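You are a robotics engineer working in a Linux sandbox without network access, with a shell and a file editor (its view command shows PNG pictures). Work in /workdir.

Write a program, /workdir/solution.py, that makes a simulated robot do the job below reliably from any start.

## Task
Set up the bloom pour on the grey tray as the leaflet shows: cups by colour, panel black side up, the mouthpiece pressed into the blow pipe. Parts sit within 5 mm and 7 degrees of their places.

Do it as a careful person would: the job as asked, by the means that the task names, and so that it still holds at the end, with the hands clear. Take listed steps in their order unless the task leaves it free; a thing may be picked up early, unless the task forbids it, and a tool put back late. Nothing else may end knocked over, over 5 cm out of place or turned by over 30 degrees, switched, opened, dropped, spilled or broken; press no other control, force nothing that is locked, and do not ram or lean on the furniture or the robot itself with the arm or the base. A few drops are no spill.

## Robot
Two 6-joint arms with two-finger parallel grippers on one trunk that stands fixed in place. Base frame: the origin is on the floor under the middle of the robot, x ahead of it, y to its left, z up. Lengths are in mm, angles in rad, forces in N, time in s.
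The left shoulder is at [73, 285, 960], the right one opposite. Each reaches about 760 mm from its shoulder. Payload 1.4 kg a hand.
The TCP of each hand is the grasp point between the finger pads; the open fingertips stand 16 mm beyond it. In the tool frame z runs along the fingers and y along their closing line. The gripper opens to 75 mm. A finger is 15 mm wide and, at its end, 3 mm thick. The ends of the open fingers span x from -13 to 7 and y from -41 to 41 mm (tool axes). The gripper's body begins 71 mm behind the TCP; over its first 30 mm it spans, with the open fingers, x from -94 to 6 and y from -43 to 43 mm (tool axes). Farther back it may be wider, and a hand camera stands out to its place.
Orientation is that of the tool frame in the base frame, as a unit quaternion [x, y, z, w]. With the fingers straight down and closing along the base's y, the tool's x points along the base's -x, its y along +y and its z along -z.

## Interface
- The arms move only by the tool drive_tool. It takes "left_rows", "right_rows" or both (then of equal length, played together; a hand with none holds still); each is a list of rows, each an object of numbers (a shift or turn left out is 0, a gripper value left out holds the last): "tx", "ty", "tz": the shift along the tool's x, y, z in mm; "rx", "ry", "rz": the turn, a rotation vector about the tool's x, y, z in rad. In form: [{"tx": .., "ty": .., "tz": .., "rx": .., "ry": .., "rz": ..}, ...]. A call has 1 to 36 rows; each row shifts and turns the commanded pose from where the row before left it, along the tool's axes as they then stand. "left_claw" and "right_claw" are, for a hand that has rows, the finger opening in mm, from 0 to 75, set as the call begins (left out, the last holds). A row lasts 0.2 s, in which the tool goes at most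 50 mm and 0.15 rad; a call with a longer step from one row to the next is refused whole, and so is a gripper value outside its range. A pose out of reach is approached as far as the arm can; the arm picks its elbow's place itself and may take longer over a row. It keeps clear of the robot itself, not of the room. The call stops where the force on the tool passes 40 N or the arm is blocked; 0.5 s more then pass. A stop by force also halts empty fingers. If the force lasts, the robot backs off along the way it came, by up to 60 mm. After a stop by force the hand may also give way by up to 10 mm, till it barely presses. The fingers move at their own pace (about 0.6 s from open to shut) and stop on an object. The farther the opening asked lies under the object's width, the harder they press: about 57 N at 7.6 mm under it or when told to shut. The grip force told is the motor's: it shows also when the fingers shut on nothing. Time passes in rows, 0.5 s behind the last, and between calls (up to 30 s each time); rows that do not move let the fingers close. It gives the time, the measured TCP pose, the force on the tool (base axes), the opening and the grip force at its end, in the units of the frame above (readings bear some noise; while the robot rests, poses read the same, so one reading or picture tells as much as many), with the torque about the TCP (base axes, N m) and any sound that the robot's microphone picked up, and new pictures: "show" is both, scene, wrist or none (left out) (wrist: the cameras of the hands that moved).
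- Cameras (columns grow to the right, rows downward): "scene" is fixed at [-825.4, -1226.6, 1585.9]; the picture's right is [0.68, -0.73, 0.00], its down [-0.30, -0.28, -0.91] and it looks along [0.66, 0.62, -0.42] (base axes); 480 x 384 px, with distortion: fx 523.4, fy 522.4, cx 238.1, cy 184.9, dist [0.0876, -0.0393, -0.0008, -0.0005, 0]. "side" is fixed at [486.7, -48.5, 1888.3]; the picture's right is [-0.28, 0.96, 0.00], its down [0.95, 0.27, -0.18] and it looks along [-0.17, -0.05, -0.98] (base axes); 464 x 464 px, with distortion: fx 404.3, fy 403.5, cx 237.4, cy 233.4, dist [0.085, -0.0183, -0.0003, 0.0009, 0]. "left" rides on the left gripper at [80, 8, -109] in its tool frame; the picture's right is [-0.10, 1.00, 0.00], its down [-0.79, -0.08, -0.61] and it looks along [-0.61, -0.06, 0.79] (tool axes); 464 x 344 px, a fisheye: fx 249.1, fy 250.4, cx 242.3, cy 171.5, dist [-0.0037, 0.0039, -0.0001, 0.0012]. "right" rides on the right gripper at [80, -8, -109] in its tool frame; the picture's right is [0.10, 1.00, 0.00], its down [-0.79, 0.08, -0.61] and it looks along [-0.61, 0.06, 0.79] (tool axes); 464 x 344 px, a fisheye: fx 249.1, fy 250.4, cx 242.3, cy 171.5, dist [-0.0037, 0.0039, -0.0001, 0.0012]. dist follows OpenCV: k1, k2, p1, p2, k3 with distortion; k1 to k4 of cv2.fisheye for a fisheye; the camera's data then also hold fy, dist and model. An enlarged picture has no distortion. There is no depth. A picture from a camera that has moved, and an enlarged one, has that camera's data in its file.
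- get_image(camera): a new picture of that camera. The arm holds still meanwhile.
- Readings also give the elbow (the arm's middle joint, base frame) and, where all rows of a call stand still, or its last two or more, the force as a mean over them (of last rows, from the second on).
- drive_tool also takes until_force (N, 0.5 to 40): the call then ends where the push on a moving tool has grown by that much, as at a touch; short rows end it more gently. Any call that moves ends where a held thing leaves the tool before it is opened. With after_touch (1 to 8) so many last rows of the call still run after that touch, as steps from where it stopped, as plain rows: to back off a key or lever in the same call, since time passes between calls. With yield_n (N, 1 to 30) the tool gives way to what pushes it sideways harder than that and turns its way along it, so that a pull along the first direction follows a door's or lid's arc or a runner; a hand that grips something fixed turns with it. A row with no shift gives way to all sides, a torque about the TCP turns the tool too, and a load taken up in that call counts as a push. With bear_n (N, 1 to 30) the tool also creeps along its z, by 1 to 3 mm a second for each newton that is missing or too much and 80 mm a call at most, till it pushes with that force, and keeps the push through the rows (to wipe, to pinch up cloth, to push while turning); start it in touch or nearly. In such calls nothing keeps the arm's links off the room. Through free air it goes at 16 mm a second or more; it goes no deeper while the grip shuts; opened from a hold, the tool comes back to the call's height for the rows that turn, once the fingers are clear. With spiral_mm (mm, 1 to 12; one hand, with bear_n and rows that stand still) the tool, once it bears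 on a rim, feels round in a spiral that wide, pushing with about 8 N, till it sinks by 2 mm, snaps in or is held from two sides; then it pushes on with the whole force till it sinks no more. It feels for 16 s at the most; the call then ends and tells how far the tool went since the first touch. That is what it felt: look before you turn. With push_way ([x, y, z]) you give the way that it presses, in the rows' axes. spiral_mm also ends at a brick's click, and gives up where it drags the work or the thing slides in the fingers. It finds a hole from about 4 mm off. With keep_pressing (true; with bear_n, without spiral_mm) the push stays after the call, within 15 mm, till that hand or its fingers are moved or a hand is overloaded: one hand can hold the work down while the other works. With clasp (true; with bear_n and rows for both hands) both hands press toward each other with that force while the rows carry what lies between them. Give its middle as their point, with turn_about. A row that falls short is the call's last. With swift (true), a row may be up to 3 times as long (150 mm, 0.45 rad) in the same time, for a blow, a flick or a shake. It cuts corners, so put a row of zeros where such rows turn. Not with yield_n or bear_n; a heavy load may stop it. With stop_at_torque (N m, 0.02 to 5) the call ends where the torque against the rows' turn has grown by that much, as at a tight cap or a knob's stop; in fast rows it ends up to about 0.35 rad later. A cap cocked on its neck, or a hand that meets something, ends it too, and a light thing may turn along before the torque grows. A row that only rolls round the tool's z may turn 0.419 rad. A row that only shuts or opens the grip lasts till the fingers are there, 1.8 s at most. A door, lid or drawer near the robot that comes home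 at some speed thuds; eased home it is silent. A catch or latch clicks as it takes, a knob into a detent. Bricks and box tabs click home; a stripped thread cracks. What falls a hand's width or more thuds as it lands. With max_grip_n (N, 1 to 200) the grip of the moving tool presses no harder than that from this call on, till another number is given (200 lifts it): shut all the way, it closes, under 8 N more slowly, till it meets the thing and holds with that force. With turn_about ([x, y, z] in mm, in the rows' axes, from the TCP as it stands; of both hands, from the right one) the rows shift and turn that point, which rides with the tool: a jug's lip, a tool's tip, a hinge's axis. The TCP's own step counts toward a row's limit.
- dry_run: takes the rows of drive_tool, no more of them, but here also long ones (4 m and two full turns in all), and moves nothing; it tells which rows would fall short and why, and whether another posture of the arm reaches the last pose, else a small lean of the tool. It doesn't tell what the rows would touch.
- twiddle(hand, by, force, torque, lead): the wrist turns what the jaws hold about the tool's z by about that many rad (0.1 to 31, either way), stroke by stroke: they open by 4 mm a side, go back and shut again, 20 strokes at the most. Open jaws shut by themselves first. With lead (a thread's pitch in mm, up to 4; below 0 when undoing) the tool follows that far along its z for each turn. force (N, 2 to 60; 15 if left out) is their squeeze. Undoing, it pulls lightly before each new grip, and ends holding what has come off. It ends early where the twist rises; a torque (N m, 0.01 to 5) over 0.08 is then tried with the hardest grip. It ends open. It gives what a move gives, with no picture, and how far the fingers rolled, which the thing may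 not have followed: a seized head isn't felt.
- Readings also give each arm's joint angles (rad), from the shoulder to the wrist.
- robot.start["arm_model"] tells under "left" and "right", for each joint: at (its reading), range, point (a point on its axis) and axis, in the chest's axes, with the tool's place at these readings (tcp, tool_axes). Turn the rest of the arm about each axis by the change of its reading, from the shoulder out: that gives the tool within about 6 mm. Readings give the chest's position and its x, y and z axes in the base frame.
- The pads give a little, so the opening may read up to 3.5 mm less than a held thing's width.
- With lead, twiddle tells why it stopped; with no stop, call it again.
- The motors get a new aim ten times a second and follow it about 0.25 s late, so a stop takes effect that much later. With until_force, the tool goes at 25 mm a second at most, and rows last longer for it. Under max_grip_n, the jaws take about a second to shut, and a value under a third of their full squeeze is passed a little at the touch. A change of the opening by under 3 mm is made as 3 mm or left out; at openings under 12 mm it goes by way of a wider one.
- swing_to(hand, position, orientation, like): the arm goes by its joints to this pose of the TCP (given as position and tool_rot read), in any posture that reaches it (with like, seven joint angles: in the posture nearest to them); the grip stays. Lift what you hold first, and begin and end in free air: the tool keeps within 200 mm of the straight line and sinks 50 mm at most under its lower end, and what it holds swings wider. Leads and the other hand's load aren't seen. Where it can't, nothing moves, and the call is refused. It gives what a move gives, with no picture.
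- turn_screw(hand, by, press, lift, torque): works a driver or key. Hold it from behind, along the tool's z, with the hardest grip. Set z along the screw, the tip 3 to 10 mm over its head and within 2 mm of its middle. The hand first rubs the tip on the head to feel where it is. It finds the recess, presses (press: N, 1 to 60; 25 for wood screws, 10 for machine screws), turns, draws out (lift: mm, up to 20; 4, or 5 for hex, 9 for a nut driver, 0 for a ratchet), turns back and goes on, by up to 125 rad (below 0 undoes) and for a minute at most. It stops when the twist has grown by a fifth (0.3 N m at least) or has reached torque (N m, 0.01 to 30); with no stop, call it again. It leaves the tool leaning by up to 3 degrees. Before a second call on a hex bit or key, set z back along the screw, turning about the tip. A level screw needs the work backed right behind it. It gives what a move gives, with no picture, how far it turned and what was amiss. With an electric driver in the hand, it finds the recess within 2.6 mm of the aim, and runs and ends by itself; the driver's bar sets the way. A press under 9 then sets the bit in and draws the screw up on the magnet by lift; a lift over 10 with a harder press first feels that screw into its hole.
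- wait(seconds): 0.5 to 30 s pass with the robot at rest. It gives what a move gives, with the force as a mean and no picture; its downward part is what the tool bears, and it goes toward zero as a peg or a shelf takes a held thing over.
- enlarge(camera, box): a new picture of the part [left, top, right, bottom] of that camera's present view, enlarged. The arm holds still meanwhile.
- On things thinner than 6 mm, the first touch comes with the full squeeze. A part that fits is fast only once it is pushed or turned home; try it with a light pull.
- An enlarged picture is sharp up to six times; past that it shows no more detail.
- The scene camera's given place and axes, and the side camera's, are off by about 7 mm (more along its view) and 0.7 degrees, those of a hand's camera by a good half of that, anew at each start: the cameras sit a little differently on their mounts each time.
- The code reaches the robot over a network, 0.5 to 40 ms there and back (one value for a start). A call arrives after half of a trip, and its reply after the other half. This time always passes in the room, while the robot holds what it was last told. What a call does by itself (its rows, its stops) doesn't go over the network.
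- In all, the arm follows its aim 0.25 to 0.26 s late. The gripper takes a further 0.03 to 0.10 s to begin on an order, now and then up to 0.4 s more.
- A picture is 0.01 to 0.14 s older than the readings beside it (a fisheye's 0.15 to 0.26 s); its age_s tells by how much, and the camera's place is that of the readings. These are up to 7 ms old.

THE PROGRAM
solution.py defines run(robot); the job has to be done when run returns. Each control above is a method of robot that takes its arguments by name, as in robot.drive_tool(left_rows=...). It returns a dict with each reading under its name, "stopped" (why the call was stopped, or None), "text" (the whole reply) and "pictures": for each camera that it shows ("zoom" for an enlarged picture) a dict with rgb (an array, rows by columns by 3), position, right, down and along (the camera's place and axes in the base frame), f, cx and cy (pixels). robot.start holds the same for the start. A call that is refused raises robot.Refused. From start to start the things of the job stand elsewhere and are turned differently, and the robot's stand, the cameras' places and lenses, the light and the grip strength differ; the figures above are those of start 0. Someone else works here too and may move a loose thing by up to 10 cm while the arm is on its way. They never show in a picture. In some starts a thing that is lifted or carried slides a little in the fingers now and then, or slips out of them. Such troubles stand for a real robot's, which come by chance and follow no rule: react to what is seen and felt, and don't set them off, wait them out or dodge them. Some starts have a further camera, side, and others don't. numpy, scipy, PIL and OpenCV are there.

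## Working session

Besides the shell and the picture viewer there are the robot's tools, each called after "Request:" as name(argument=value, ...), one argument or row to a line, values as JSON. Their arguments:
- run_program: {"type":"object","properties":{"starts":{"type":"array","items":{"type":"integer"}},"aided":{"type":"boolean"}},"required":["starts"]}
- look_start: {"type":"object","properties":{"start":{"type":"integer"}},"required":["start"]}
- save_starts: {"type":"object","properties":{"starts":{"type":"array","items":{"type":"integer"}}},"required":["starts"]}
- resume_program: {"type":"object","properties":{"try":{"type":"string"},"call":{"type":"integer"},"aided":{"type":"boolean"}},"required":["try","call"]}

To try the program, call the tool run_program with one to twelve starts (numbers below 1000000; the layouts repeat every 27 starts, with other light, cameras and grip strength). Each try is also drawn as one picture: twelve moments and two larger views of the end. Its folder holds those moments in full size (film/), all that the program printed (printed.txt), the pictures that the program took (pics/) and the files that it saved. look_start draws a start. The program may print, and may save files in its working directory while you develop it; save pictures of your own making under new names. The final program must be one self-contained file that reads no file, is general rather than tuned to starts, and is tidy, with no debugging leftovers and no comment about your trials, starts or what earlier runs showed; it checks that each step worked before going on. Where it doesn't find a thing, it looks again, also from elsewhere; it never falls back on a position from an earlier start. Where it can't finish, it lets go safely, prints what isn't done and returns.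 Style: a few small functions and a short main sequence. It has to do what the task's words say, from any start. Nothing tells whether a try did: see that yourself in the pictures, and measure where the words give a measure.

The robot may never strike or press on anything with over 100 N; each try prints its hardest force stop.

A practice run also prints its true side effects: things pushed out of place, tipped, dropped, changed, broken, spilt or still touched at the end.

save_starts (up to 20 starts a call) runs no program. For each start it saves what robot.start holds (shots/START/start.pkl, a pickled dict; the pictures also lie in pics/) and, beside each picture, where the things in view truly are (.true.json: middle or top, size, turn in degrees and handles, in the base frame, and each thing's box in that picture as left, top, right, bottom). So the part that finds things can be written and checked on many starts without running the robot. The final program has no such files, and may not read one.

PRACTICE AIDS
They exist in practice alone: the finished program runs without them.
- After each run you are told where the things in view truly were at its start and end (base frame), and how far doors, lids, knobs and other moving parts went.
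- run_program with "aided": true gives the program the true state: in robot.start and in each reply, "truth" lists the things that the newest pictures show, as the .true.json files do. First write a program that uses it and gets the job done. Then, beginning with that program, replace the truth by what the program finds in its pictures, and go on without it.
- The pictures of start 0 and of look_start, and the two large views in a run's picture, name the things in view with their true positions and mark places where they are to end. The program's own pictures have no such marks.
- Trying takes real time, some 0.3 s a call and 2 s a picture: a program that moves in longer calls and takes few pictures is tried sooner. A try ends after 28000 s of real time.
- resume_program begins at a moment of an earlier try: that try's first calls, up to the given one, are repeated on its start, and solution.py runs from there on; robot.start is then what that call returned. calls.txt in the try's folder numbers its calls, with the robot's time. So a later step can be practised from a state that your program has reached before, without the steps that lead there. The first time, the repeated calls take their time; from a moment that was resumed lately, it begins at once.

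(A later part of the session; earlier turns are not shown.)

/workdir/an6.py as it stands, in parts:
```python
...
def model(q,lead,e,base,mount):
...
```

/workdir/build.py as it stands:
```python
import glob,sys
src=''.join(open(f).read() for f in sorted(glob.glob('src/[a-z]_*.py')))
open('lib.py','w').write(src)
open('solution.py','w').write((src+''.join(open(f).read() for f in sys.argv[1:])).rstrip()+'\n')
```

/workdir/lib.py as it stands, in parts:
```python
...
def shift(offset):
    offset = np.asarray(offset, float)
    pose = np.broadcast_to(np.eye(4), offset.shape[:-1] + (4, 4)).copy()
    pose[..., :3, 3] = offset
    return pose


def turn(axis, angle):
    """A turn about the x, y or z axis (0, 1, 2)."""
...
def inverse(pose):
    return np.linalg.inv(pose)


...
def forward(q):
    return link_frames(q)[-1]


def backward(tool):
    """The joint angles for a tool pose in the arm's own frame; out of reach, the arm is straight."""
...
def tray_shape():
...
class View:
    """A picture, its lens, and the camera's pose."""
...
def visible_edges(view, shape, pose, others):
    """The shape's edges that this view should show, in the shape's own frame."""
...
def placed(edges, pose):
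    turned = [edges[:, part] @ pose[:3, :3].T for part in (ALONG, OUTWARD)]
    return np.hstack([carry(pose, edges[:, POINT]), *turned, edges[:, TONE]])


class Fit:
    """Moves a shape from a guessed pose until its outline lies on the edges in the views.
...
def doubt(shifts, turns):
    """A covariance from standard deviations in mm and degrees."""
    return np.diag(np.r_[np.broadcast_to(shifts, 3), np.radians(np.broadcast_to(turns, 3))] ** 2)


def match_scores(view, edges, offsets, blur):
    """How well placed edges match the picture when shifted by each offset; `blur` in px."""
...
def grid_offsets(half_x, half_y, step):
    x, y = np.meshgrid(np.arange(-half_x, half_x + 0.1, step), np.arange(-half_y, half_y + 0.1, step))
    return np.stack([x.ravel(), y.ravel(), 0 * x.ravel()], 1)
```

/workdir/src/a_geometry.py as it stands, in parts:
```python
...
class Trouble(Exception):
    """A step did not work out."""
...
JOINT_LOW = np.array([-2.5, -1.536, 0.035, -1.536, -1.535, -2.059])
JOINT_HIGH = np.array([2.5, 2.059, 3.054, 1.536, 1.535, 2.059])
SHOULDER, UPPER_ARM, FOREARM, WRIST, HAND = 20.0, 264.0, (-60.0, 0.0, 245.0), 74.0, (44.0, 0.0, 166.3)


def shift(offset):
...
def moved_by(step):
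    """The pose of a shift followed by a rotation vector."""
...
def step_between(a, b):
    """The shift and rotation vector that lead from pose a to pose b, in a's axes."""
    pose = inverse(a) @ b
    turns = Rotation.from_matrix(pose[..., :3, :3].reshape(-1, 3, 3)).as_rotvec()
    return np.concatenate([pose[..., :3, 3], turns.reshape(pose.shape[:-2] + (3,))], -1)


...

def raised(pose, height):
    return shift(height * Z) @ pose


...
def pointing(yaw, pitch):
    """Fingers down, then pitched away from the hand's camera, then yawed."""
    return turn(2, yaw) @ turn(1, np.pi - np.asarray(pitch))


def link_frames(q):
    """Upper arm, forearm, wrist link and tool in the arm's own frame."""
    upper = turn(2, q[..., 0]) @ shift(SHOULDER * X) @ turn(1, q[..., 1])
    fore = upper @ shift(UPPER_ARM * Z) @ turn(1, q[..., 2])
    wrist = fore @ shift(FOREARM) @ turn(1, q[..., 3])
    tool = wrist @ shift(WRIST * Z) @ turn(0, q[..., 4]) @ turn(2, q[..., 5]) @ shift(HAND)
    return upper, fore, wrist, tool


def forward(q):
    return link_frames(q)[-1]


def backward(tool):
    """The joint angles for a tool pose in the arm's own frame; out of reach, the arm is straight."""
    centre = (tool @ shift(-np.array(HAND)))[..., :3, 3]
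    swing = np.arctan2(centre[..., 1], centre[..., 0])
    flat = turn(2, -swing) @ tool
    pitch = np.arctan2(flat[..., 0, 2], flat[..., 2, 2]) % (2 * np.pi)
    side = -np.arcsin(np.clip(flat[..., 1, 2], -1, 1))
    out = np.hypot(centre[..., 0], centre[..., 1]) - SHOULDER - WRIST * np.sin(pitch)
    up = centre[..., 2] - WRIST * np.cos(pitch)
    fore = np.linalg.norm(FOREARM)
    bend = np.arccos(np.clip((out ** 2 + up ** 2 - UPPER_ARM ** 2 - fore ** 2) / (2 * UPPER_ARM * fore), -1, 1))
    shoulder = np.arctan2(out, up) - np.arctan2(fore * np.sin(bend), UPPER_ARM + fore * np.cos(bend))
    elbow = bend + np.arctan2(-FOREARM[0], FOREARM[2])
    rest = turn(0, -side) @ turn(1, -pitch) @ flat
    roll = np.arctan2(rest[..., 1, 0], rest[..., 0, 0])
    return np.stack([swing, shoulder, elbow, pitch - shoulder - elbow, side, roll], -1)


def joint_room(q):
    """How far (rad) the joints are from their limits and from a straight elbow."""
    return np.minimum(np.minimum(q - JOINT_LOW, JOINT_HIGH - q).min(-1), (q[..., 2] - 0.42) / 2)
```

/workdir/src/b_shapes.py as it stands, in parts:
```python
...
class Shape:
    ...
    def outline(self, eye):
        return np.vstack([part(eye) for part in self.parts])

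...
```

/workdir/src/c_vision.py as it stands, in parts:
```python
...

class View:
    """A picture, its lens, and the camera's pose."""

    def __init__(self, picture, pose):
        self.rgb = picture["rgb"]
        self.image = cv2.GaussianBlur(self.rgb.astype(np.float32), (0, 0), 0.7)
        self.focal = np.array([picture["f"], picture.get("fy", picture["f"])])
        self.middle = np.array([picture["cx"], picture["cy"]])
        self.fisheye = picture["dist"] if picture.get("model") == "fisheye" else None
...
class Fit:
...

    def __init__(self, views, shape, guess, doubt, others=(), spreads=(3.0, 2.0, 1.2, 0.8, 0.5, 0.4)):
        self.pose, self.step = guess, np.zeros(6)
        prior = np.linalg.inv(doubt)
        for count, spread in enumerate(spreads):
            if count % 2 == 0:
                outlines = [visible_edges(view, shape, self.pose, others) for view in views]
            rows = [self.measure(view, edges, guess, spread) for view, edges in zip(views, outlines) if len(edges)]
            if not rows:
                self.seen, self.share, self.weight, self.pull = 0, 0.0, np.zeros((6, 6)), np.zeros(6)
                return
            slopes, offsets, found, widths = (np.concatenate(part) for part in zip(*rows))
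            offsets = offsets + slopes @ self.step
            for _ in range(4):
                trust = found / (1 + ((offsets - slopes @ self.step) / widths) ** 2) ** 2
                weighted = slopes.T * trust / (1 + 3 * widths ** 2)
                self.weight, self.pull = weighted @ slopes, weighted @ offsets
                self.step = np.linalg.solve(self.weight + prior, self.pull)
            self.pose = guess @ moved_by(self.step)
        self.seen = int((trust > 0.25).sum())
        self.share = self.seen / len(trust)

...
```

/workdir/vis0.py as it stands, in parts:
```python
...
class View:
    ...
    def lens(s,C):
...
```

```bash
cd /workdir && python build.py && cat > an7.py <<'E'
import pickle,time
from lib import *
np.set_printoptions(precision=1,suppress=True,linewidth=200)
L,M,T=pickle.load(open('runs/008_start0/log.pkl','rb'))
def campose(p):
    t=shift(p['position']); t[:3,:3]=Rotation.from_matrix(np.array([p['right'],p['down'],p['along']]).T).as_matrix(); return t
tray=tray_shape(); root=shift([60,-300,960])
def canon(j):
    q=np.array(j)[[0,1,3,4,5,6]]; q[4]-=np.pi/2; return q
l=L[0]; v=View(l['pic'],campose(l['pic']))
g=shift([342,-3,729]); best=[]
t0=time.time()
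for yaw in (-6,-3,0,3,6):
    G=g@turn(2,np.radians(yaw)); e=placed(visible_edges(v,tray,G,[]),G); o=grid_offsets(60,60,3); s=match_scores(v,e,o,2); best.append((s.max(),yaw,o[s.argmax()]))
print(best,time.time()-t0)
_,yaw,o=max(best,key=lambda b:b[0]); G=shift(o)@g@turn(2,np.radians(yaw))
t0=time.time()
for i in range(3): f=Fit([v],tray,G,doubt(20,5)); G=f.pose; print(f.seen,f.share,f.step)
print(time.time()-t0)
A=inverse(G)  # base->tray at first picture
q0=canon(l['read']['right_joint angles']); mount=inverse(root@forward(q0))@campose(l['pic'])
for l in L[:76]:
    q=canon(l['read']['right_joint angles']); cam=root@forward(q)@mount
    v=View(l['pic'],cam); f=Fit([v],tray,G,doubt(20,5))
    true=G@inverse(f.pose)@cam
    qt=backward(inverse(root)@true@inverse(mount))
    print(l['tag'],f.seen,(q-q0)*1000,'lead',(l['qc']-q)*1000,'true-read',(qt-q)*1000)
E
python an7.py
```

```text
[(np.float64(0.5440637352159364), -6, array([ 3., 30.,  0.])), (np.float64(0.7012241861364746), -3, array([ 0., 24.,  0.])), (np.float64(0.4114252957149118), 0, array([ 3., 21.,  0.])), (np.float64(0.2676447414842121), 3, array([-9., 15., -0.])), (np.float64(0.1990817972844186), 6, array([-12.,   6.,  -0.]))] 2.8135972023010254
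594 0.7734375 [ 1.4 -0.1 -2.5  0.1 -0.   0. ]
594 0.7734375 [-0. -0.  0.  0.  0.  0.]
594 0.7734375 [ 0.  0.  0. -0.  0. -0.]
0.06961441040039062
j0 593 [0. 0. 0. 0. 0. 0.] lead [  6.2  19.1 -19.8   1.1  11.9  10. ] true-read [-0.1  0.2 -0.3  0.2 -0.1 -0.1]
j0 595 [0. 0. 0. 0. 0. 0.] lead [  2.2  19.1 -19.8   1.1  11.9  10. ] true-read [ 1.3 -0.4  0.6 -1.   0.2 -0.1]
j0 593 [ 0.  0. -1.  0.  0.  0.] lead [ -1.8  19.1 -18.8   1.1  11.9  10. ] true-read [ 1.5 -1.1  2.6 -1.9  0.5  0.2]
j0 585 [-3.  0. -1.  0.  1.  3.] lead [ -2.8  19.1 -18.8   1.1  10.9   7. ] true-read [ 4.4  0.5 -0.2 -0.1 -0.6  0.2]
j0 593 [-5.  0. -1.  0.  1.  3.] lead [ -4.8  19.1 -18.8   1.1  10.9   7. ] true-read [ 6.7 -0.9  2.1 -2.  -0.   0.9]
j0 583 [-8.  0. -1.  0.  1.  3.] lead [ -5.8  19.1 -18.8   1.1  10.9   7. ] true-read [ 6.6 -0.2  0.9 -1.   0.3  1.3]
j0 591 [-12.   0.  -1.   0.   1.   3.] lead [ -5.8  19.1 -18.8   1.1  10.9   7. ] true-read [ 6.3 -0.7  1.9 -2.  -0.6  0.7]
j0 584 [-17.   0.  -1.   0.   1.   3.] lead [ -4.8  19.1 -18.8   1.1  10.9   7. ] true-read [ 4.8  0.9 -0.4 -0.2 -1.4 -0.2]
j0 581 [-21.   0.  -1.   0.   1.   2.] lead [ -4.8  19.1 -18.8   1.1  10.9   8. ] true-read [ 6.3  1.4 -1.2  0.4 -1.   1.3]
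j0 575 [-24.   0.  -1.   0.   1.   3.] lead [ -5.8  19.1 -18.8   1.1  10.9   7. ] true-read [ 5.9  0.9 -0.3 -0.3 -1.2  0.4]
j0 581 [-24.   0.  -3.   0.   1.   2.] lead [ -1.8  19.1 -16.8   1.1  10.9   8. ] true-read [ 5.6  1.3  1.1 -0.1 -1.4  1.3]
j0 580 [-22.   2.  -3.   0.   1.   3.] lead [  0.2  17.1 -16.8   1.1  10.9   7. ] true-read [ 3.5 -0.3  0.3  0.3 -1.3  0.2]
j0 580 [-19.   2.  -3.   0.   1.   3.] lead [  1.2  17.1 -16.8   1.1  10.9   7. ] true-read [ 0.7 -0.8  1.  -0.3 -1.1  0.6]
j0 574 [-19.   2.  -3.   0.   1.   3.] lead [  5.2  17.1 -16.8   1.1  10.9   7. ] true-read [ 0.4 -0.2  0.   0.1 -1.5  0.2]
j0 587 [-15.   2.  -3.   0.   1.   3.] lead [  5.2  17.1 -16.8   1.1  10.9   7. ] true-read [-0.2 -0.7  0.5 -0.6 -0.8  0.9]
j0 582 [-12.   2.  -5.   0.   1.   3.] lead [  6.2  17.1 -14.8   1.1  10.9   7. ] true-read [ 0.1 -0.7  2.2 -0.8 -0.5  1. ]
j0 582 [-8.  2. -5.  0.  1.  3.] lead [  6.2  17.1 -14.8   1.1  10.9   7. ] true-read [-0.6 -1.1  2.8 -1.6 -0.3  1. ]
j0 586 [-1.  2. -5.  0.  1.  5.] lead [  3.2  17.1 -14.8   1.1  10.9   5. ] true-read [-1.8 -0.3  1.  -0.7 -0.2 -0.6]
j0 587 [ 2.  2. -5.  0.  1.  5.] lead [  4.2  17.1 -14.8   1.1  10.9   5. ] true-read [-1.7 -0.8  1.8 -1.7 -0.4 -0.9]
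j1 583 [ 4. 30. -3. -1.  1.  5.] lead [  2.2  25.1 -16.8   2.1  10.9   5. ] true-read [-0.8  2.7 -5.8  1.3 -0.6 -0.3]
j1 588 [ 4. 30. -6.  0.  1.  3.] lead [  2.2  16.1 -13.8   1.1  10.9   7. ] true-read [-0.8  3.  -6.1  0.6 -0.6  1.5]
j1 589 [ 4. 30. -8.  0.  1.  3.] lead [  2.2   7.1 -11.8   1.1  10.9   7. ] true-read [-0.4  3.3 -6.6  0.9 -0.   1.8]
j1 595 [  4.  30. -10.   0.   1.   3.] lead [ 2.2 -1.9 -9.8  1.1 10.9  7. ] true-read [-0.4  3.3 -5.2  1.1 -0.1  1.7]
j1 596 [  4.  28. -10.   0.   1.   3.] lead [ 2.2 -8.9 -9.8  1.1 10.9  7. ] true-read [-0.5  4.2 -3.7 -0.1 -0.3  1.6]
j1 599 [  4.  28. -12.   2.   1.   3.] lead [  2.2 -17.9  -7.8  -0.9  10.9   7. ] true-read [-0.6  3.9 -1.5 -2.5 -0.5  1.5]
j1 599 [  4.  28. -12.   2.   1.   5.] lead [  2.2 -26.9  -7.8  -0.9  10.9   5. ] true-read [-0.2  4.3 -2.7 -1.7 -0.  -0.1]
j1 582 [  6.  14. -13.   2.   5.   5.] lead [  0.2 -21.9  -6.8  -0.9   6.9   5. ] true-read [-1.2  4.6 -1.  -1.2  0.1 -0.1]
j1 590 [  4.  11. -13.   2.   5.   5.] lead [  2.2 -27.9  -6.8  -0.9   6.9   5. ] true-read [ 0.5  2.7  1.8 -3.2 -0.1 -0.5]
j1 591 [  4.   0. -13.   2.   5.   5.] lead [  2.2 -25.9  -6.8  -0.9   6.9   5. ] true-read [ 0.5  2.9  0.6 -1.4  0.7  0.1]
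j1 604 [  6.   0. -13.   0.   5.   5.] lead [  0.2 -16.9  -6.8   1.1   6.9   5. ] true-read [-1.8  0.8  3.8 -3.3  0.3 -0.3]
j1 587 [  6.   0. -13.  -1.   5.   5.] lead [ 0.2 -7.9 -6.8  2.1  6.9  5. ] true-read [-1.3  1.5  2.6 -2.9  0.9  0.2]
j1 594 [  6.   2. -12.  -3.   5.   5.] lead [ 0.2 -0.9 -7.8  4.1  6.9  5. ] true-read [-1.1 -0.5  1.5 -0.8  1.1  0.3]
j1 592 [  6.   2. -12.  -3.   5.   5.] lead [ 0.2  8.1 -7.8  4.1  6.9  5. ] true-read [-0.9 -1.1  2.6 -1.5  1.2  0.3]
j1 595 [  6.   2. -12.  -3.   5.   5.] lead [ 0.2 17.1 -7.8  4.1  6.9  5. ] true-read [-1.  -0.3  1.6 -0.9  0.9 -0.1]
j1 595 [  6.   2. -10.  -3.   5.   5.] lead [ 0.2 26.1 -9.8  4.1  6.9  5. ] true-read [-0.7  0.2 -0.9 -0.4  1.2  0.3]
j1 595 [  6.   7. -10.  -3.   5.   5.] lead [ 0.2 30.1 -9.8  4.1  6.9  5. ] true-read [-0.6 -2.   1.  -2.   0.9  0.1]
j1 582 [ 7. 25. -8. -3.  5.  5.] lead [ -0.8  21.1 -11.8   4.1   6.9   5. ] true-read [-0.7  0.3 -4.7 -0.7  0.4 -0.1]
j1 596 [ 6. 33. -8. -3.  5.  5.] lead [  0.2  22.1 -11.8   4.1   6.9   5. ] true-read [ 0.8  3.  -7.6  0.6  0.2  0.1]
j3 594 [ 6. 33. -8. 21.  5.  3.] lead [  0.2  22.1 -11.8   8.1   6.9   7. ] true-read [  0.8   4.4 -10.1   0.7  -1.2   0.9]
j3 596 [  6.  33. -10.  20.   5.   5.] lead [ 0.2 22.1 -9.8  2.1  6.9  5. ] true-read [ 1.   3.3 -6.1  0.7 -1.1 -0.8]
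j3 588 [ 6. 35. -8. 20.  5.  5.] lead [  0.2  20.1 -11.8  -4.9   6.9   5. ] true-read [ 1.3  4.1 -9.7  1.5 -0.8 -0.4]
j3 598 [  6.  35. -10.  16.   5.   5.] lead [ 0.2 20.1 -9.8 -7.9  6.9  5. ] true-read [ 1.1  4.6 -8.7  5.  -1.1 -1. ]
j3 591 [  6.  35. -10.   4.   5.   5.] lead [ 0.2 20.1 -9.8 -2.9  6.9  5. ] true-read [ 0.9  4.4 -8.1  3.7 -0.6 -0.4]
j3 577 [  6.  35. -10.   0.   5.   5.] lead [ 0.2 20.1 -9.8 -5.9  6.9  5. ] true-read [ 1.2  3.6 -6.5  2.2  0.   0.1]
j3 587 [  6.  35. -10.  -1.   5.   5.] lead [  0.2  20.1  -9.8 -11.9   6.9   5. ] true-read [ 0.7  4.3 -7.5  2.6 -0.6 -0.6]
j3 585 [  6.  37. -10. -12.   5.   5.] lead [ 0.2 18.1 -9.8 -7.9  6.9  5. ] true-read [ 1.3  2.5 -7.8  3.3  0.9  0.7]
j3 585 [  6.  37. -10. -24.   7.   5.] lead [ 0.2 18.1 -9.8 -2.9  4.9  5. ] true-read [ 0.5  2.8 -8.   3.2 -1.4  0.3]
j3 577 [  7.  38. -10. -26.   7.   7.] lead [-0.8 17.1 -9.8 -7.9  4.9  3. ] true-read [  0.5   5.4 -10.    5.7  -0.4   0. ]
j3 586 [  6.  38. -12. -26.   7.   7.] lead [ 0.2 17.1 -7.8 -0.9  4.9  3. ] true-read [ 1.6  4.9 -7.1  4.4 -0.2  0.2]
j3 584 [  7.  38. -12. -26.   7.   5.] lead [-0.8 17.1 -7.8  6.1  4.9  5. ] true-read [ 0.7  5.6 -8.1  5.  -0.1  2.2]
j3 581 [  7.  38. -12. -24.   7.   5.] lead [-0.8 17.1 -7.8 11.1  4.9  5. ] true-read [ 0.5  5.6 -7.7  2.7 -0.5  1.9]
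j3 584 [  7.  38. -10. -13.   7.   5.] lead [-0.8 17.1 -9.8  7.1  4.9  5. ] true-read [ 0.5  5.4 -9.5  1.5 -1.2  1.4]
j3 585 [  7.  38. -12. -13.   7.   5.] lead [-0.8 17.1 -7.8 14.1  4.9  5. ] true-read [ 0.8  5.4 -7.3  1.3 -0.9  1.6]
j3 592 [  7.  38. -12.  -5.   7.   5.] lead [-0.8 17.1 -7.8 13.1  4.9  5. ] true-read [ 1.   5.5 -7.7  0.7 -1.2  1.4]
j3 586 [  7.  40. -12.   2.   7.   5.] lead [-0.8 15.1 -7.8 13.1  4.9  5. ] true-read [ 0.8  4.1 -8.5  2.3 -1.8  0.9]
j3 588 [  7.  40. -12.  13.   7.   5.] lead [-0.8 15.1 -7.8  9.1  4.9  5. ] true-read [  1.    5.2 -10.3   0.9  -2.1   0.6]
j3 587 [  7.  40. -12.  21.   7.   5.] lead [-0.8 15.1 -7.8  8.1  4.9  5. ] true-read [  1.    5.1 -10.3   0.7  -2.7   0.1]
j4 590 [  7.  40. -12.  23.  31.   5.] lead [-0.8 15.1 -7.8  6.1  8.9  5. ] true-read [ 1.7  4.8 -9.8  2.2 -3.1  0.9]
j4 591 [  6.  40. -12.  21.  29.   5.] lead [ 0.2 15.1 -7.8  8.1  3.9  5. ] true-read [  2.5   5.4 -10.4   4.6  -0.4   0.6]
j4 589 [  7.  40. -12.  21.  29.   5.] lead [-0.8 15.1 -7.8  8.1 -3.1  5. ] true-read [ 1.8  5.  -9.6  4.  -0.   1. ]
j4 587 [  7.  40. -12.  21.  27.   5.] lead [-0.8 15.1 -7.8  8.1 -8.1  5. ] true-read [ 2.   5.2 -9.7  4.1  2.1  1. ]
j4 595 [  6.  40. -12.  21.  20.   5.] lead [ 0.2 15.1 -7.8  8.1 -8.1  5. ] true-read [  2.7   5.6 -10.3   4.4   3.4   0.7]
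j4 591 [  7.  40. -12.  21.  15.   5.] lead [ -0.8  15.1  -7.8   8.1 -10.1   5. ] true-read [ 1.9  4.9 -9.   3.3  2.8  0.8]
j4 590 [  6.  40. -12.  21.   8.   5.] lead [  0.2  15.1  -7.8   8.1 -10.1   5. ] true-read [ 2.4  5.  -8.8  2.8  1.7  0.3]
j4 585 [  6.  40. -12.  21.   1.   5.] lead [  0.2  15.1  -7.8   8.1 -10.1   5. ] true-read [ 2.4  5.4 -9.6  3.3  2.   0.1]
j4 589 [  6.  40. -12.  21.  -6.   5.] lead [  0.2  15.1  -7.8   8.1 -10.1   5. ] true-read [ 2.6  4.2 -7.5  1.5  3.5  0.5]
j4 576 [  6.  40. -12.  21. -11.   5.] lead [  0.2  15.1  -7.8   8.1 -12.1   5. ] true-read [ 2.7  4.  -6.9  0.8  2.8  0.6]
j4 580 [  6.  40. -12.  21. -11.   5.] lead [ 0.2 15.1 -7.8  8.1 -5.1  5. ] true-read [ 2.8  4.3 -7.1  0.9  2.8  0.6]
j4 577 [  6.  40. -12.  21.  -9.   5.] lead [ 0.2 15.1 -7.8  8.1 -0.1  5. ] true-read [ 2.8  5.2 -8.3  1.8  0.7  0.8]
j4 579 [  7.  40. -12.  21.  -7.   5.] lead [-0.8 15.1 -7.8  8.1  4.9  5. ] true-read [ 1.9  4.5 -7.   0.8 -1.3  0.7]
j4 584 [  6.  40. -12.  21.  -7.   5.] lead [ 0.2 15.1 -7.8  8.1 11.9  5. ] true-read [ 2.7  5.1 -7.9  1.5 -1.4  0.6]
j4 575 [  6.  40. -12.  21.   0.   5.] lead [ 0.2 15.1 -7.8  8.1 11.9  5. ] true-read [ 2.8  4.3 -6.5  0.8 -2.   0.7]
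j4 592 [  6.  40. -10.  27.   7.   5.] lead [ 0.2 15.1 -9.8  2.1 11.9  5. ] true-read [  2.6   6.  -11.4   0.6  -2.9   0.1]
j4 598 [  6.  40. -12.  27.  12.   5.] lead [ 0.2 15.1 -7.8  2.1 13.9  5. ] true-read [ 2.8  5.6 -8.4 -0.2 -1.8  0.4]
j4 584 [  7.  42. -12.  27.  19.   5.] lead [-0.8 13.1 -7.8  2.1 13.9  5. ] true-read [  2.    5.  -10.9   1.8  -2.4   0.6]
j4 583 [  6.  42. -12.  27.  29.   5.] lead [ 0.2 13.1 -7.8  2.1 10.9  5. ] true-read [  2.8   6.1 -12.3   2.9  -4.3   0.4]
```

```bash
cd /workdir && python - <<'E'
s=open('src/a_geometry.py').read()
s=s.replace('''SHOULDER, UPPER_ARM, FOREARM, WRIST, HAND = 20.0, 264.0, (-60.0, 0.0, 245.0), 74.0, (44.0, 0.0, 166.3)
''','''SHOULDER, UPPER_ARM, FOREARM, WRIST, HAND = 20.0, 264.0, (-60.0, 0.0, 245.0), 74.0, (44.0, 0.0, 166.3)
UNSTRETCHED = np.zeros(2)
''')
s=s.replace('''def link_frames(q):
    """Upper arm, forearm, wrist link and tool in the arm's own frame."""
    upper = turn(2, q[..., 0]) @ shift(SHOULDER * X) @ turn(1, q[..., 1])
    fore = upper @ shift(UPPER_ARM * Z) @ turn(1, q[..., 2])
    wrist = fore @ shift(FOREARM) @ turn(1, q[..., 3])
    tool = wrist @ shift(WRIST * Z) @ turn(0, q[..., 4]) @ turn(2, q[..., 5]) @ shift(HAND)
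    return upper, fore, wrist, tool


def forward(q):
    return link_frames(q)[-1]


def backward(tool):
''','''def link_frames(q, stretch=UNSTRETCHED):
    """Forearm, wrist link and tool in the arm's own frame; `stretch` lengthens the two long links."""
    upper = turn(2, q[..., 0]) @ shift(SHOULDER * X) @ turn(1, q[..., 1])
    fore = upper @ shift((UPPER_ARM + stretch[..., :1]) * Z) @ turn(1, q[..., 2])
    wrist = fore @ shift(FOREARM + stretch[..., 1:] * Z) @ turn(1, q[..., 3])
    tool = wrist @ shift(WRIST * Z) @ turn(0, q[..., 4]) @ turn(2, q[..., 5]) @ shift(HAND)
    return fore, wrist, tool


def forward(q, stretch=UNSTRETCHED):
    return link_frames(q, stretch)[-1]


def backward(tool, stretch=UNSTRETCHED):
''')
s=s.replace('''    fore = np.linalg.norm(FOREARM)
    bend = np.arccos(np.clip((out ** 2 + up ** 2 - UPPER_ARM ** 2 - fore ** 2) / (2 * UPPER_ARM * fore), -1, 1))
    shoulder = np.arctan2(out, up) - np.arctan2(fore * np.sin(bend), UPPER_ARM + fore * np.cos(bend))
    elbow = bend + np.arctan2(-FOREARM[0], FOREARM[2])
''','''    upper, length = UPPER_ARM + stretch[0], FOREARM[2] + stretch[1]
    fore = np.hypot(FOREARM[0], length)
    bend = np.arccos(np.clip((out ** 2 + up ** 2 - upper ** 2 - fore ** 2) / (2 * upper * fore), -1, 1))
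    shoulder = np.arctan2(out, up) - np.arctan2(fore * np.sin(bend), upper + fore * np.cos(bend))
    elbow = bend + np.arctan2(-FOREARM[0], length)
''')
s=s.replace('''def raised(pose, height):''','''def between(a, b, shares):
    """Poses along the straight way from a to b."""
    return a @ moved_by(np.multiply.outer(shares, step_between(a, b)))


def raised(pose, height):''')
open('src/a_geometry.py','w').write(s)
E
cat > src/d_hand.py <<'E'
# ---------------------------------------------------------------- one arm with its gripper and camera

TRAY_GUESS = (390.0, 70.0, 729.0)
BACKLASH = np.array([3.0, 1.0, 1.0, 1.5, 2.5, 2.7]) / 1000
FRICTION_LEAD = np.array([8.5, 22.0, 16.0, 11.0, 14.0, 13.0]) / 1000
ROW_KEYS = ("tx", "ty", "tz", "rx", "ry", "rz")

# What the arm's model may be off by: joint zeros, the shoulder's place and tilt, the camera's mount,
# the lengths of the long links, and a small part of the joint angles that changes with every move.
ZEROS, PLACE, TILT, MOUNT, STRETCH, PLAY = (slice(*span) for span in itertools.pairwise((0, 6, 9, 11, 17, 19, 25)))
MODEL_DOUBT = np.r_[0.08, 0.03, 0.03, 0.045, 0.035, 0.035, 120, 160, 20, 0.008, 0.008,
                    5, 5, 5, 0.006, 0.006, 0.006, 3, 3, np.full(6, 0.002)]


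class Hand:
    """Moves the tool to true poses in the tray's frame, and learns the arm's errors from pictures."""

    def __init__(self, robot, side):
        self.robot, self.side = robot, side
        self.sign = 1 if side == "left" else -1
        self.shoulder = np.add(robot.start["chest position"], (60, 300 * self.sign, 0))
        self.errors, self.covariance = np.zeros(len(MODEL_DOUBT)), np.diag(MODEL_DOUBT ** 2)
        self.leads = np.array([-FRICTION_LEAD, FRICTION_LEAD])
        self.reply = robot.start
        self.aim = self.angles = self.motor_angles()
        picture = robot.start["pictures"][side]
        camera = shift(picture["position"] - self.shoulder)
        camera[:3, :3] = Rotation.from_matrix(np.c_[picture["right"], picture["down"], picture["along"]]).as_matrix()
        self.lens = View(picture, camera)
        self.nominal_mount = self.mount = inverse(forward(self.angles)) @ camera
        self.held, self.hold = None, None

    def motor_angles(self):
        angles = np.delete(self.reply[f"{self.side}_joint angles"], 2) - (0, 0, 0, 0, np.pi / 2, 0)
        return angles * (-self.sign, 1, 1, 1, -self.sign, -self.sign)

    @property
    def gap(self):
        return self.reply[f"{self.side}_finger_gap"]

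    def root(self, errors):
        tilt = errors[..., TILT]
        return shift(self.shoulder - TRAY_GUESS + errors[..., PLACE]) @ turn(0, tilt[..., 0]) @ turn(1, tilt[..., 1])

    def camera_for(self, errors):
        flange = forward(self.angles + errors[..., ZEROS] + errors[..., PLAY], errors[..., STRETCH])
        return self.root(errors) @ flange @ moved_by(errors[..., MOUNT]) @ self.nominal_mount

    @property
    def camera(self):
        return self.camera_for(self.errors)

    @property
    def pose(self):
        return self.camera @ inverse(self.mount)

    def angles_for(self, poses):
        errors = self.errors
        flange = poses @ self.mount @ inverse(moved_by(errors[MOUNT]) @ self.nominal_mount)
        return backward(inverse(self.root(errors)) @ flange, errors[STRETCH]) - errors[ZEROS] - errors[PLAY]

    # -- moving

    def drive(self, path, rests=1, **options):
        """Runs through joint angles, each joint's aim leading it by what its friction takes.

        Returns why the robot stopped early, if it did.
        """
        lead, aims = self.aim - self.angles, []
        for before, angles in itertools.pairwise([self.angles, *path]):
            lead = np.clip(lead + 8 * (angles - before), *self.leads)
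            aims.append(angles + lead)
        return self.play(aims + aims[-1:] * rests, **options)

    def play(self, aims, **options):
        steps = step_between(forward(np.array([self.aim, *aims[:-1]])), forward(np.array(aims)))
        counts = np.ceil(np.linalg.norm(steps.reshape(-1, 2, 3), axis=2) / (48, 0.14)).max(1).clip(1).astype(int)
        aims = np.vstack([np.linspace(a, b, n + 1)[1:] for a, b, n in zip([self.aim, *aims], aims, counts)])
        for first in range(0, len(aims), 36):
            part = np.vstack([self.aim, aims[first:first + 36]])
            rows = [dict(zip(ROW_KEYS, step.tolist())) for step in step_between(forward(part[:-1]), forward(part[1:]))]
            self.reply = self.robot.drive_tool(**{f"{self.side}_rows": rows}, **options)
            self.follow_readings(part)
            if self.reply["stopped"]:
                self.aim = self.motor_angles()
                return self.reply["stopped"]
        return None

    def follow_readings(self, aims):
        """Takes in the new joint readings; a link trails its motor by the backlash."""
        motors, before = self.motor_angles(), self.angles
        trailing = before
        for aim in aims:
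            trailing = np.clip(trailing, aim - self.leads[1], aim - self.leads[0])
        way = np.sign(aims[-1] - trailing) * (np.abs(aims - aims[-1]).max(0) > 3 * FRICTION_LEAD)
        self.angles = np.clip(np.where(way, motors - way * BACKLASH, before), motors - BACKLASH, motors + BACKLASH)
        self.aim = aims[-1]
        kept = np.exp(-np.abs(self.angles - before).sum() / 0.4 - 0.1)
        scale = np.ones(len(self.errors))
        scale[PLAY] = kept
        self.errors, self.covariance = self.errors * scale, self.covariance * np.outer(scale, scale)
        self.covariance += np.diag((1 - scale ** 2) * MODEL_DOUBT ** 2)

    def move(self, *waypoints, pace=30.0, **options):
        """Goes along straight lines, `pace` mm a row."""
        poses = []
        for a, b in itertools.pairwise([self.pose, *waypoints]):
            step = step_between(a, b)
            count = int(max(np.linalg.norm(step[:3]), 280 * np.linalg.norm(step[3:])) / pace) + 1
            poses.extend(between(a, b, np.arange(1, count + 1) / count))
        path = self.angles_for(np.array(poses))
        if joint_room(path).min() < min(-0.02, joint_room(self.angles) - 0.02):
            raise Trouble(f"the {self.side} arm cannot reach")
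        return self.drive(np.clip(path, JOINT_LOW + FRICTION_LEAD, JOINT_HIGH - FRICTION_LEAD), **options)

    def grip(self, opening, force=200):
        return self.play([self.aim] * 2, max_grip_n=force, **{f"{self.side}_claw": float(opening)})

    # -- seeing

    def picture(self, around=None):
        """The camera's view; with points given, an enlargement of the part that shows them."""
        if around is None:
            return View(self.robot.get_image(camera=self.side)["pictures"][self.side], self.camera)
        self.lens.pose = self.camera
        pixels = self.lens.pixels(np.asarray(around))
        half = np.clip(np.ptp(pixels, axis=0).max() / 2 + 8, 39, 170)
        middle = np.clip((pixels.min(0) + pixels.max(0)) / 2, half, self.lens.size - half - 1)
        box = [int(round(edge)) for edge in (*(middle - half), *(middle + half))]
        return View(self.robot.enlarge(camera=self.side, box=box)["pictures"]["zoom"], self.camera)

    def sensitivity(self):
        """How the tray would seem to move for each error of the model."""
        nudged = self.camera_for(self.errors + 1e-5 * np.eye(len(self.errors)))
        return step_between(np.eye(4), self.camera @ inverse(nudged)).T / 1e-5

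    def learn(self, weight, pull, noise):
        """A Kalman update from what a fit tells about the tray's seeming pose."""
        slopes = self.sensitivity()
        gain = self.covariance @ slopes.T @ np.linalg.inv(np.eye(6) + weight @ (slopes @ self.covariance @ slopes.T + noise))
        self.errors = self.errors + gain @ pull
        self.covariance = self.covariance - gain @ weight @ slopes @ self.covariance
        self.covariance = (self.covariance + self.covariance.T) / 2

    def calibrate(self, view, landmarks, others, spreads=FINE):
        """Corrects the model, and the view's pose, by the landmarks in the view."""
        slopes = self.sensitivity()
        fit = Fit([view], landmarks, np.eye(4), slopes @ self.covariance @ slopes.T + FIT_NOISE, others, spreads)
        if fit.seen > 25 and fit.share > 0.35:
            self.learn(fit.weight, fit.pull, FIT_NOISE + np.outer(fit.step, fit.step) * 0.01)
            view.pose = self.camera
        return fit


FIT_NOISE = doubt(0.15, 0.04)

E
python - <<'E'
s=open('/workdir/src/c_vision.py').read()
s=s.replace('''class View:''','''FINE, WIDE = (3.0, 2.0, 1.2, 0.8, 0.5, 0.4), (8.0, 6.0, 4.0, 3.0, 2.0, 1.2, 0.8, 0.5)


class View:''',1).replace("spreads=(3.0, 2.0, 1.2, 0.8, 0.5, 0.4)","spreads=FINE")
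open('/workdir/src/c_vision.py','w').write(s)
E
python build.py && python -c "import lib"
```

```text
(no output)
```

```bash
cd /workdir && mkdir -p x && cat > x/common.py <<'E'
import pickle, time
np.set_printoptions(precision=1, suppress=True, linewidth=200)
LOG=[]
def P(x,y,z,yaw=0,pitch=0): return shift((x,y,z))@pointing(np.radians(yaw),np.radians(pitch))
def keep(tag,hand,view):
    LOG.append(dict(tag=tag,side=hand.side,view={k:v for k,v in view.__dict__.items() if k!='image'},tool=hand.pose,angles=hand.angles,gap=hand.gap,mount=hand.mount))
def locate0(hand):
    tray=tray_shape(); view=hand.picture(); best=[]
    for yaw in np.radians([-9,-6,-3,0,3,6,9]):
        g=turn(2,yaw); e=placed(tray.outline(view.pose[:3,3])[::4],g); o=grid_offsets(130,170,5); s=match_scores(view,e,o,3)
        best.append((s.max(),shift(o[s.argmax()])@g))
    sc,g=max(best,key=lambda b:b[0])
    for k in range(2): f=Fit([view],tray,g,doubt(20,5),(),WIDE); g=f.pose
    true=inverse(g)@view.pose
    for k in range(4):
        hand.learn(np.linalg.inv(doubt(3,1)),np.linalg.inv(doubt(3,1))@step_between(np.eye(4),hand.camera@inverse(true)),doubt(8/2**k,3/2**k))
    view.pose=hand.camera
    f2=hand.calibrate(view,tray,())
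    print('locate',hand.side,round(sc,2),f.seen,round(f.share,2),f2.seen,f2.step*[1,1,1,57,57,57])
def cal(hand,tag='cal',others=()):
    v=hand.picture(); f=hand.calibrate(v,tray_shape(),others,WIDE); keep(tag,hand,v)
    print(tag,hand.side,f.seen,round(f.share,2),f.step*[1,1,1,57,57,57])
def own(hand,x,y,z,yaw=0,pitch=0): return hand.root(hand.errors)@P(x,y,z,yaw,pitch)
E
cat > x/e1.py <<'E'
def run(robot):
    L,R=Hand(robot,'left'),Hand(robot,'right')
    TR={}
    for t in robot.start['truth']: TR.setdefault(t['name'],[]).append(t['centre'])
    try:
        R.move(own(R,150,-30,40))
        L.move(own(L,220,-200,40,-20)); locate0(L)
        for p in [P(-40,60,160,-20,0),P(20,20,130,-60,15),P(-60,30,150,20,20),P(0,-30,170,-90,25)]:
            L.move(p); cal(L)
        def zoom(h,tag,c,r,z0,z1):
            v=h.picture(np.array(list(itertools.product((c[0]-r,c[0]+r),(c[1]-r,c[1]+r),(z0,z1))))); keep(tag,h,v)
        things=dict(yellow=((-125,-225),25,0,50),purple=((-50,-225),25,0,50),pot=((45,-297),40,0,61),stick=((141,-192),15,0,130),stickh=((141,-192),18,0,50),pipe=((35,-392),15,0,146),mouth=((110,-397),15,0,146),bottle=((-50,-385),20,0,84))
        for p in [P(-10,-60,60,-70,45),P(60,-40,70,-50,50)]:
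            L.move(raised(p,60),p); cal(L,'low')
            for k,a in things.items(): zoom(L,k,*a)
            L.move(raised(p,60))
        L.move(P(-60,100,200,0,10)); L.move(P(-40,200,170,0,0)); cal(L,'left')
        zoom(L,'lpot',(100,240),50,0,61)
        L.move(own(L,150,0,80))
        R.move(own(R,220,200,40,20)); locate0(R)
        for p in [P(-40,-60,160,20,0),P(20,-20,130,60,15),P(-60,-30,150,-20,20),P(0,30,170,90,25)]:
            R.move(p); cal(R)
        for p in [P(-40,60,60,90,50),P(20,60,70,110,45)]:
            R.move(raised(p,60),p); cal(R,'low')
            zoom(R,'panel',(-75,305),60,0,61); zoom(R,'lpot',(100,240),50,0,61)
            R.move(raised(p,60))
        R.move(P(-20,-100,200,20,0)); cal(R)
        R.move(P(-60,-225,120,0,0)); cal(R,'cups')
        zoom(R,'lid',(-50,-225),22,48,50); zoom(R,'lid',(-125,-225),22,48,50); zoom(R,'pot',(45,-297),40,0,61)
        R.move(P(-40,-300,200,0,0)); cal(R,'cups')
        for k in ('pipe','mouth','bottle','stick','stickh'): zoom(R,k,*things[k])
        R.move(P(60,-280,200,0,0)); cal(R,'sticks')
        zoom(R,'pipetop',(35,-392),15,120,146); zoom(R,'mouth',(110,-397),15,0,120); zoom(R,'stickh',(141,-274),18,0,50)
        R.move(P(70,-200,200,60,0)); cal(R,'sticks')
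        zoom(R,'stickh',(141,-192),18,0,50)
        R.move(P(-30,-110,130,0,0)); cal(R,'socket'); zoom(R,'socket',(34,-134),16,0,43)
        for h in (L,R): print(h.errors*np.where(MODEL_DOUBT<1,1000,1))
    finally:
        pickle.dump((LOG,TR),open('log.pkl','wb'))
E
python build.py x/common.py x/e1.py && python - <<'E'
import pickle,json,glob
for s in (5,10,11,12,18):
    T={}
    for f in glob.glob(f'/workdir/shots/{s}/pics/*.true.json'):
        for t in json.load(open(f))['things']: T[(t['name'][-14:],tuple(t['centre'][:2]))]=t['yaw']
    print(s,[(k,v) for k,v in sorted(T.items()) if 'stick' not in k[0]])
E
```

```text
5 [(('hite paint cup', (213.0, -409.0)), -137.0), (('hort blow pipe', (377.0, -395.0)), -180.0), (('lack paint cup', (292.0, -308.0)), -90.0), (('llow paint cup', (217.0, -228.0)), -90.0), (('med oval panel', (267.0, 302.0)), -90.0), (('pink paint cup', (217.0, -308.0)), -90.0), (('rple paint cup', (292.0, -228.0)), -90.0), (('stand pot', (387.0, -300.0)), -80.0), (('stand pot', (427.0, 244.0)), 14.0), (('stand pot', (442.0, 362.0)), 180.0), (('tivator bottle', (291.0, -404.0)), -168.0)]
10 [(('hite paint cup', (217.0, -388.0)), -90.0), (('hort blow pipe', (377.0, -395.0)), 180.0), (('lack paint cup', (292.0, -308.0)), -90.0), (('llow paint cup', (217.0, -228.0)), -90.0), (('med oval panel', (267.0, 302.0)), -90.0), (('pink paint cup', (217.0, -308.0)), -90.0), (('rple paint cup', (292.0, -228.0)), -90.0), (('stand pot', (387.0, -300.0)), -80.0), (('stand pot', (427.0, 377.0)), 15.0), (('stand pot', (457.0, 247.0)), -106.0), (('tivator bottle', (396.0, -213.0)), -8.0)]
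11 [(('hite paint cup', (217.0, -388.0)), -90.0), (('hort blow pipe', (377.0, -395.0)), 180.0), (('lack paint cup', (292.0, -308.0)), -90.0), (('llow paint cup', (227.0, -210.0)), 174.0), (('med oval panel', (267.0, 302.0)), -90.0), (('pink paint cup', (217.0, -308.0)), -90.0), (('rple paint cup', (292.0, -228.0)), -90.0), (('stand pot', (387.0, -300.0)), -80.0), (('stand pot', (422.0, 237.0)), -158.0), (('stand pot', (442.0, 362.0)), 180.0), (('tivator bottle', (292.0, -388.0)), -90.0)]
12 [(('hite paint cup', (217.0, -388.0)), -90.0), (('hort blow pipe', (377.0, -395.0)), 180.0), (('lack paint cup', (292.0, -308.0)), -90.0), (('llow paint cup', (215.0, -210.0)), 173.0), (('med oval panel', (267.0, 302.0)), -90.0), (('pink paint cup', (217.0, -308.0)), -90.0), (('rple paint cup', (292.0, -228.0)), -90.0), (('stand pot', (387.0, -300.0)), -80.0), (('stand pot', (416.0, 375.0)), 84.0), (('stand pot', (484.0, 242.0)), -105.0), (('tivator bottle', (294.0, -411.0)), -117.0)]
18 [(('hite paint cup', (217.0, -388.0)), -90.0), (('hort blow pipe', (377.0, -395.0)), 180.0), (('lack paint cup', (292.0, -308.0)), -90.0), (('llow paint cup', (211.0, -219.0)), 116.0), (('med oval panel', (267.0, 302.0)), -90.0), (('pink paint cup', (217.0, -308.0)), -90.0), (('rple paint cup', (292.0, -228.0)), -90.0), (('stand pot', (387.0, -300.0)), -80.0), (('stand pot', (442.0, 237.0)), -130.0), (('stand pot', (442.0, 362.0)), 180.0), (('tivator bottle', (292.0, -388.0)), -90.0)]
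```

Request:
run_program(
  starts=[18],
  aided=true,
)

```text
start 18: the program crashed; ended at 29 s after 37 calls; force stops 0; side effects: none; picture: runs/009_start18/film.png
truly, at the start (base frame, mm): stand pot middle [442.0, 237.0, 759.0], turned -130.0 degrees; stand pot middle [442.0, 362.0, 759.0], turned 180.0 degrees; primed oval panel middle [267.0, 302.0, 787.0], turned -90.0 degrees; mixing stick middle [483.0, -195.0, 794.0], turned 0.0 degrees; lidded black paint cup middle [292.0, -308.0, 754.0], turned -90.0 degrees; lidded white paint cup middle [217.0, -388.0, 754.0], turned -90.0 degrees; stand pot middle [387.0, -300.0, 759.0], turned -80.0 degrees; lidded pink paint cup middle [217.0, -308.0, 754.0], turned -90.0 degrees; mixing stick middle [483.0, -318.0, 794.0], turned 0.0 degrees; mixing stick middle [483.0, -236.0, 794.0], turned 0.0 degrees; lidded yellow paint cup middle [211.0, -219.0, 754.0], turned 116.0 degrees; mixing stick middle [483.0, -359.0, 794.0], turned 0.0 degrees; lidded purple paint cup middle [292.0, -228.0, 754.0], turned -90.0 degrees; activator bottle middle [292.0, -388.0, 771.0], turned -90.0 degrees; short blow pipe middle [377.0, -395.0, 802.0], turned 180.0 degrees; mixing stick middle [483.0, -277.0, 794.0], turned 0.0 degrees
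truly, at the end (base frame, mm): stand pot middle [442.0, 237.0, 759.0], turned -130.0 degrees; stand pot middle [442.0, 362.0, 759.0], turned 180.0 degrees; primed oval panel middle [267.0, 302.0, 787.0], turned -90.0 degrees; mixing stick middle [483.0, -195.0, 794.0], turned 0.0 degrees; lidded black paint cup middle [292.0, -308.0, 754.0], turned -90.0 degrees; lidded white paint cup middle [217.0, -388.0, 754.0], turned -90.0 degrees; stand pot middle [387.0, -300.0, 759.0], turned -80.0 degrees; lidded pink paint cup middle [217.0, -308.0, 754.0], turned -90.0 degrees; mixing stick middle [483.0, -318.0, 794.0], turned 0.0 degrees; mixing stick middle [483.0, -236.0, 794.0], turned 0.0 degrees; lidded yellow paint cup middle [211.0, -219.0, 754.0], turned 116.0 degrees; mixing stick middle [483.0, -359.0, 794.0], turned 0.0 degrees; lidded purple paint cup middle [292.0, -228.0, 754.0], turned -90.0 degrees; activator bottle middle [292.0, -388.0, 771.0], turned -90.0 degrees; short blow pipe middle [377.0, -395.0, 802.0], turned 180.0 degrees; mixing stick middle [483.0, -277.0, 794.0], turned 0.0 degrees
locate left 0.8 522 0.65 520 [ 0.2 -0.1 -0.   0.   0.1 -0.1]
cal left 467 0.59 [ 7.3 -7.7  2.2 -0.5 -0.8  0.8]
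cal left 517 0.8 [ 8.2  5.9 -1.2 -0.2 -0.9  0.5]
cal left 336 0.46 [ 2.   5.7  2.7 -0.5 -0.2  0.5]
cal left 285 0.81 [-3.4  3.4 -2.4  0.5  0.5 -0.4]
low left 117 0.35 [ 4.1 -4.4  6.5 -0.5 -0.7  0.3]
low left 103 0.28 [ 0.3 -2.   3.8 -0.3 -0.2 -0. ]
left left 476 0.61 [-9.8 -4.1 -4.1  0.1  0.6 -0.6]
Traceback (most recent call last):
  File "solution.py", line 596, in run
    L.move(own(L,150,0,80))
    ~~~~~~^^^^^^^^^^^^^^^^^
  File "solution.py", line 511, in move
    raise Trouble(f"the {self.side} arm cannot reach")
<run_path>.Trouble: the left arm cannot reach
```

```bash
cd /workdir && sed -i 's/L.move(own(L,150,0,80))/L.move(own(L,220,0,60,0,25))/' x/e1.py && python build.py x/common.py x/e1.py && python - <<'E'
from lib import *
np.set_printoptions(precision=2, suppress=True, linewidth=200)
for a in [(150,0,80,0,0),(220,0,60,0,25),(150,-30,40,0,0),(200,0,120,0,35),(150,0,60,0,20)]:
    q=backward(shift(a[:3])@pointing(*np.radians(a[3:]))); print(a,q,joint_room(q))
E
```

```text
(150, 0, 80, 0, 0) [ 0.   -0.27  1.81  1.59 -0.    0.  ] -0.057830422935955195
(220, 0, 60, 0, 25) [ 0.   -0.42  2.01  1.12 -0.    0.  ] 0.420363543651729
(150, -30, 40, 0, 0) [-0.15 -0.29  1.99  1.44 -0.   -0.15] 0.0980299738427215
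(200, 0, 120, 0, 35) [ 0.   -0.57  1.89  1.22 -0.    0.  ] 0.31848102184843663
(150, 0, 60, 0, 20) [ 0.   -0.6   2.08  1.32 -0.    0.  ] 0.21932130814131368
```

Request:
run_program(
  starts=[18],
  aided=true,
)

```text
start 18: the program ran to its end; ended at 71 s after 83 calls; force stops 0; side effects: none; picture: runs/010_start18/film.png
truly, at the start (base frame, mm): stand pot middle [442.0, 237.0, 759.0], turned -130.0 degrees; stand pot middle [442.0, 362.0, 759.0], turned 180.0 degrees; primed oval panel middle [267.0, 302.0, 787.0], turned -90.0 degrees; mixing stick middle [483.0, -195.0, 794.0], turned 0.0 degrees; lidded black paint cup middle [292.0, -308.0, 754.0], turned -90.0 degrees; lidded white paint cup middle [217.0, -388.0, 754.0], turned -90.0 degrees; stand pot middle [387.0, -300.0, 759.0], turned -80.0 degrees; lidded pink paint cup middle [217.0, -308.0, 754.0], turned -90.0 degrees; mixing stick middle [483.0, -318.0, 794.0], turned 0.0 degrees; mixing stick middle [483.0, -236.0, 794.0], turned 0.0 degrees; lidded yellow paint cup middle [211.0, -219.0, 754.0], turned 116.0 degrees; mixing stick middle [483.0, -359.0, 794.0], turned 0.0 degrees; lidded purple paint cup middle [292.0, -228.0, 754.0], turned -90.0 degrees; activator bottle middle [292.0, -388.0, 771.0], turned -90.0 degrees; short blow pipe middle [377.0, -395.0, 802.0], turned 180.0 degrees; mixing stick middle [483.0, -277.0, 794.0], turned 0.0 degrees
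truly, at the end (base frame, mm): stand pot middle [442.0, 237.0, 759.0], turned -130.0 degrees; stand pot middle [442.0, 362.0, 759.0], turned 180.0 degrees; primed oval panel middle [267.0, 302.0, 787.0], turned -90.0 degrees; mixing stick middle [483.0, -195.0, 794.0], turned 0.0 degrees; lidded black paint cup middle [292.0, -308.0, 754.0], turned -90.0 degrees; lidded white paint cup middle [217.0, -388.0, 754.0], turned -90.0 degrees; stand pot middle [387.0, -300.0, 759.0], turned -80.0 degrees; lidded pink paint cup middle [217.0, -308.0, 754.0], turned -90.0 degrees; mixing stick middle [483.0, -318.0, 794.0], turned 0.0 degrees; mixing stick middle [483.0, -236.0, 794.0], turned 0.0 degrees; lidded yellow paint cup middle [211.0, -219.0, 754.0], turned 116.0 degrees; mixing stick middle [483.0, -359.0, 794.0], turned 0.0 degrees; lidded purple paint cup middle [292.0, -228.0, 754.0], turned -90.0 degrees; activator bottle middle [292.0, -388.0, 771.0], turned -90.0 degrees; short blow pipe middle [377.0, -395.0, 802.0], turned 180.0 degrees; mixing stick middle [483.0, -277.0, 794.0], turned 0.0 degrees
locate left 0.8 529 0.66 524 [ 0.2 -0.1 -0.   0.   0.1 -0.1]
cal left 320 0.41 [ 7.7 -7.2  4.3 -0.5 -0.4  0.5]
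cal left 527 0.81 [ 8.1  4.4 -2.1 -0.5 -1.   0.6]
cal left 328 0.45 [ 1.   6.3  3.  -0.5 -0.2  0.6]
cal left 291 0.85 [-3.6  5.4 -3.6  0.6  0.8 -0. ]
low left 124 0.36 [ 2.4 -2.1  4.1 -0.3 -0.4  0.3]
low left 111 0.3 [ 0.4 -0.8  0.2 -0.2 -0.   0. ]
left left 466 0.59 [-5.  -0.8 -4.3  0.2  0.4 -0. ]
locate right 0.73 620 0.78 616 [ 0.  -0.   0.1  0.2  0.1 -0. ]
cal right 526 0.67 [ 5.   7.1  2.5  0.7 -0.6  0. ]
cal right 567 0.83 [ 1.8  0.3  2.1  0.3 -0.3 -0. ]
cal right 595 0.83 [-3.6 -3.3  4.1  0.4 -0.1 -0.8]
cal right 303 0.77 [-5.3  0.3 -0.5 -0.2  0.3  0.6]
low right 196 0.61 [-2.   3.1  5.6  0.4 -0.2 -0.1]
low right 283 0.76 [-0.8  2.3  1.2  0.2 -0.   0.2]
cal right 535 0.67 [-3.2 -4.  -2.3 -0.4  0.6 -0.3]
cups right 374 0.55 [ 1.6  0.5 -0.9 -0.2 -0.1  0. ]
cups right 555 0.81 [-11.2   2.3  -3.4   0.    1.    0.4]
sticks right 484 0.82 [-7.1 -0.3 -1.6 -0.1  0.7  0.2]
sticks right 533 0.68 [-2.4 -2.  -1.6 -0.3  0.2  0.3]
socket right 450 0.58 [ 4.3 -0.6  1.4  0.2 -0.2 -0.8]
[ 17.3  38.2 -17.6 -37.2  -2.4 -26.8  28.5  70.5  10.1  12.   -9.1  -1.5  -1.   -0.2   5.3  -1.6  -0.8  -3.9   2.5   0.   -0.   -0.   -0.    0.    0. ]
[ 14.3  19.2   9.7   5.8  31.1   1.9  49.4  70.9  10.3  -6.4 -12.4   3.2   1.5   0.4  -3.9  -5.4   0.   -1.1   4.3   5.4   1.2   1.4   0.7   1.2  -4.7]
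```

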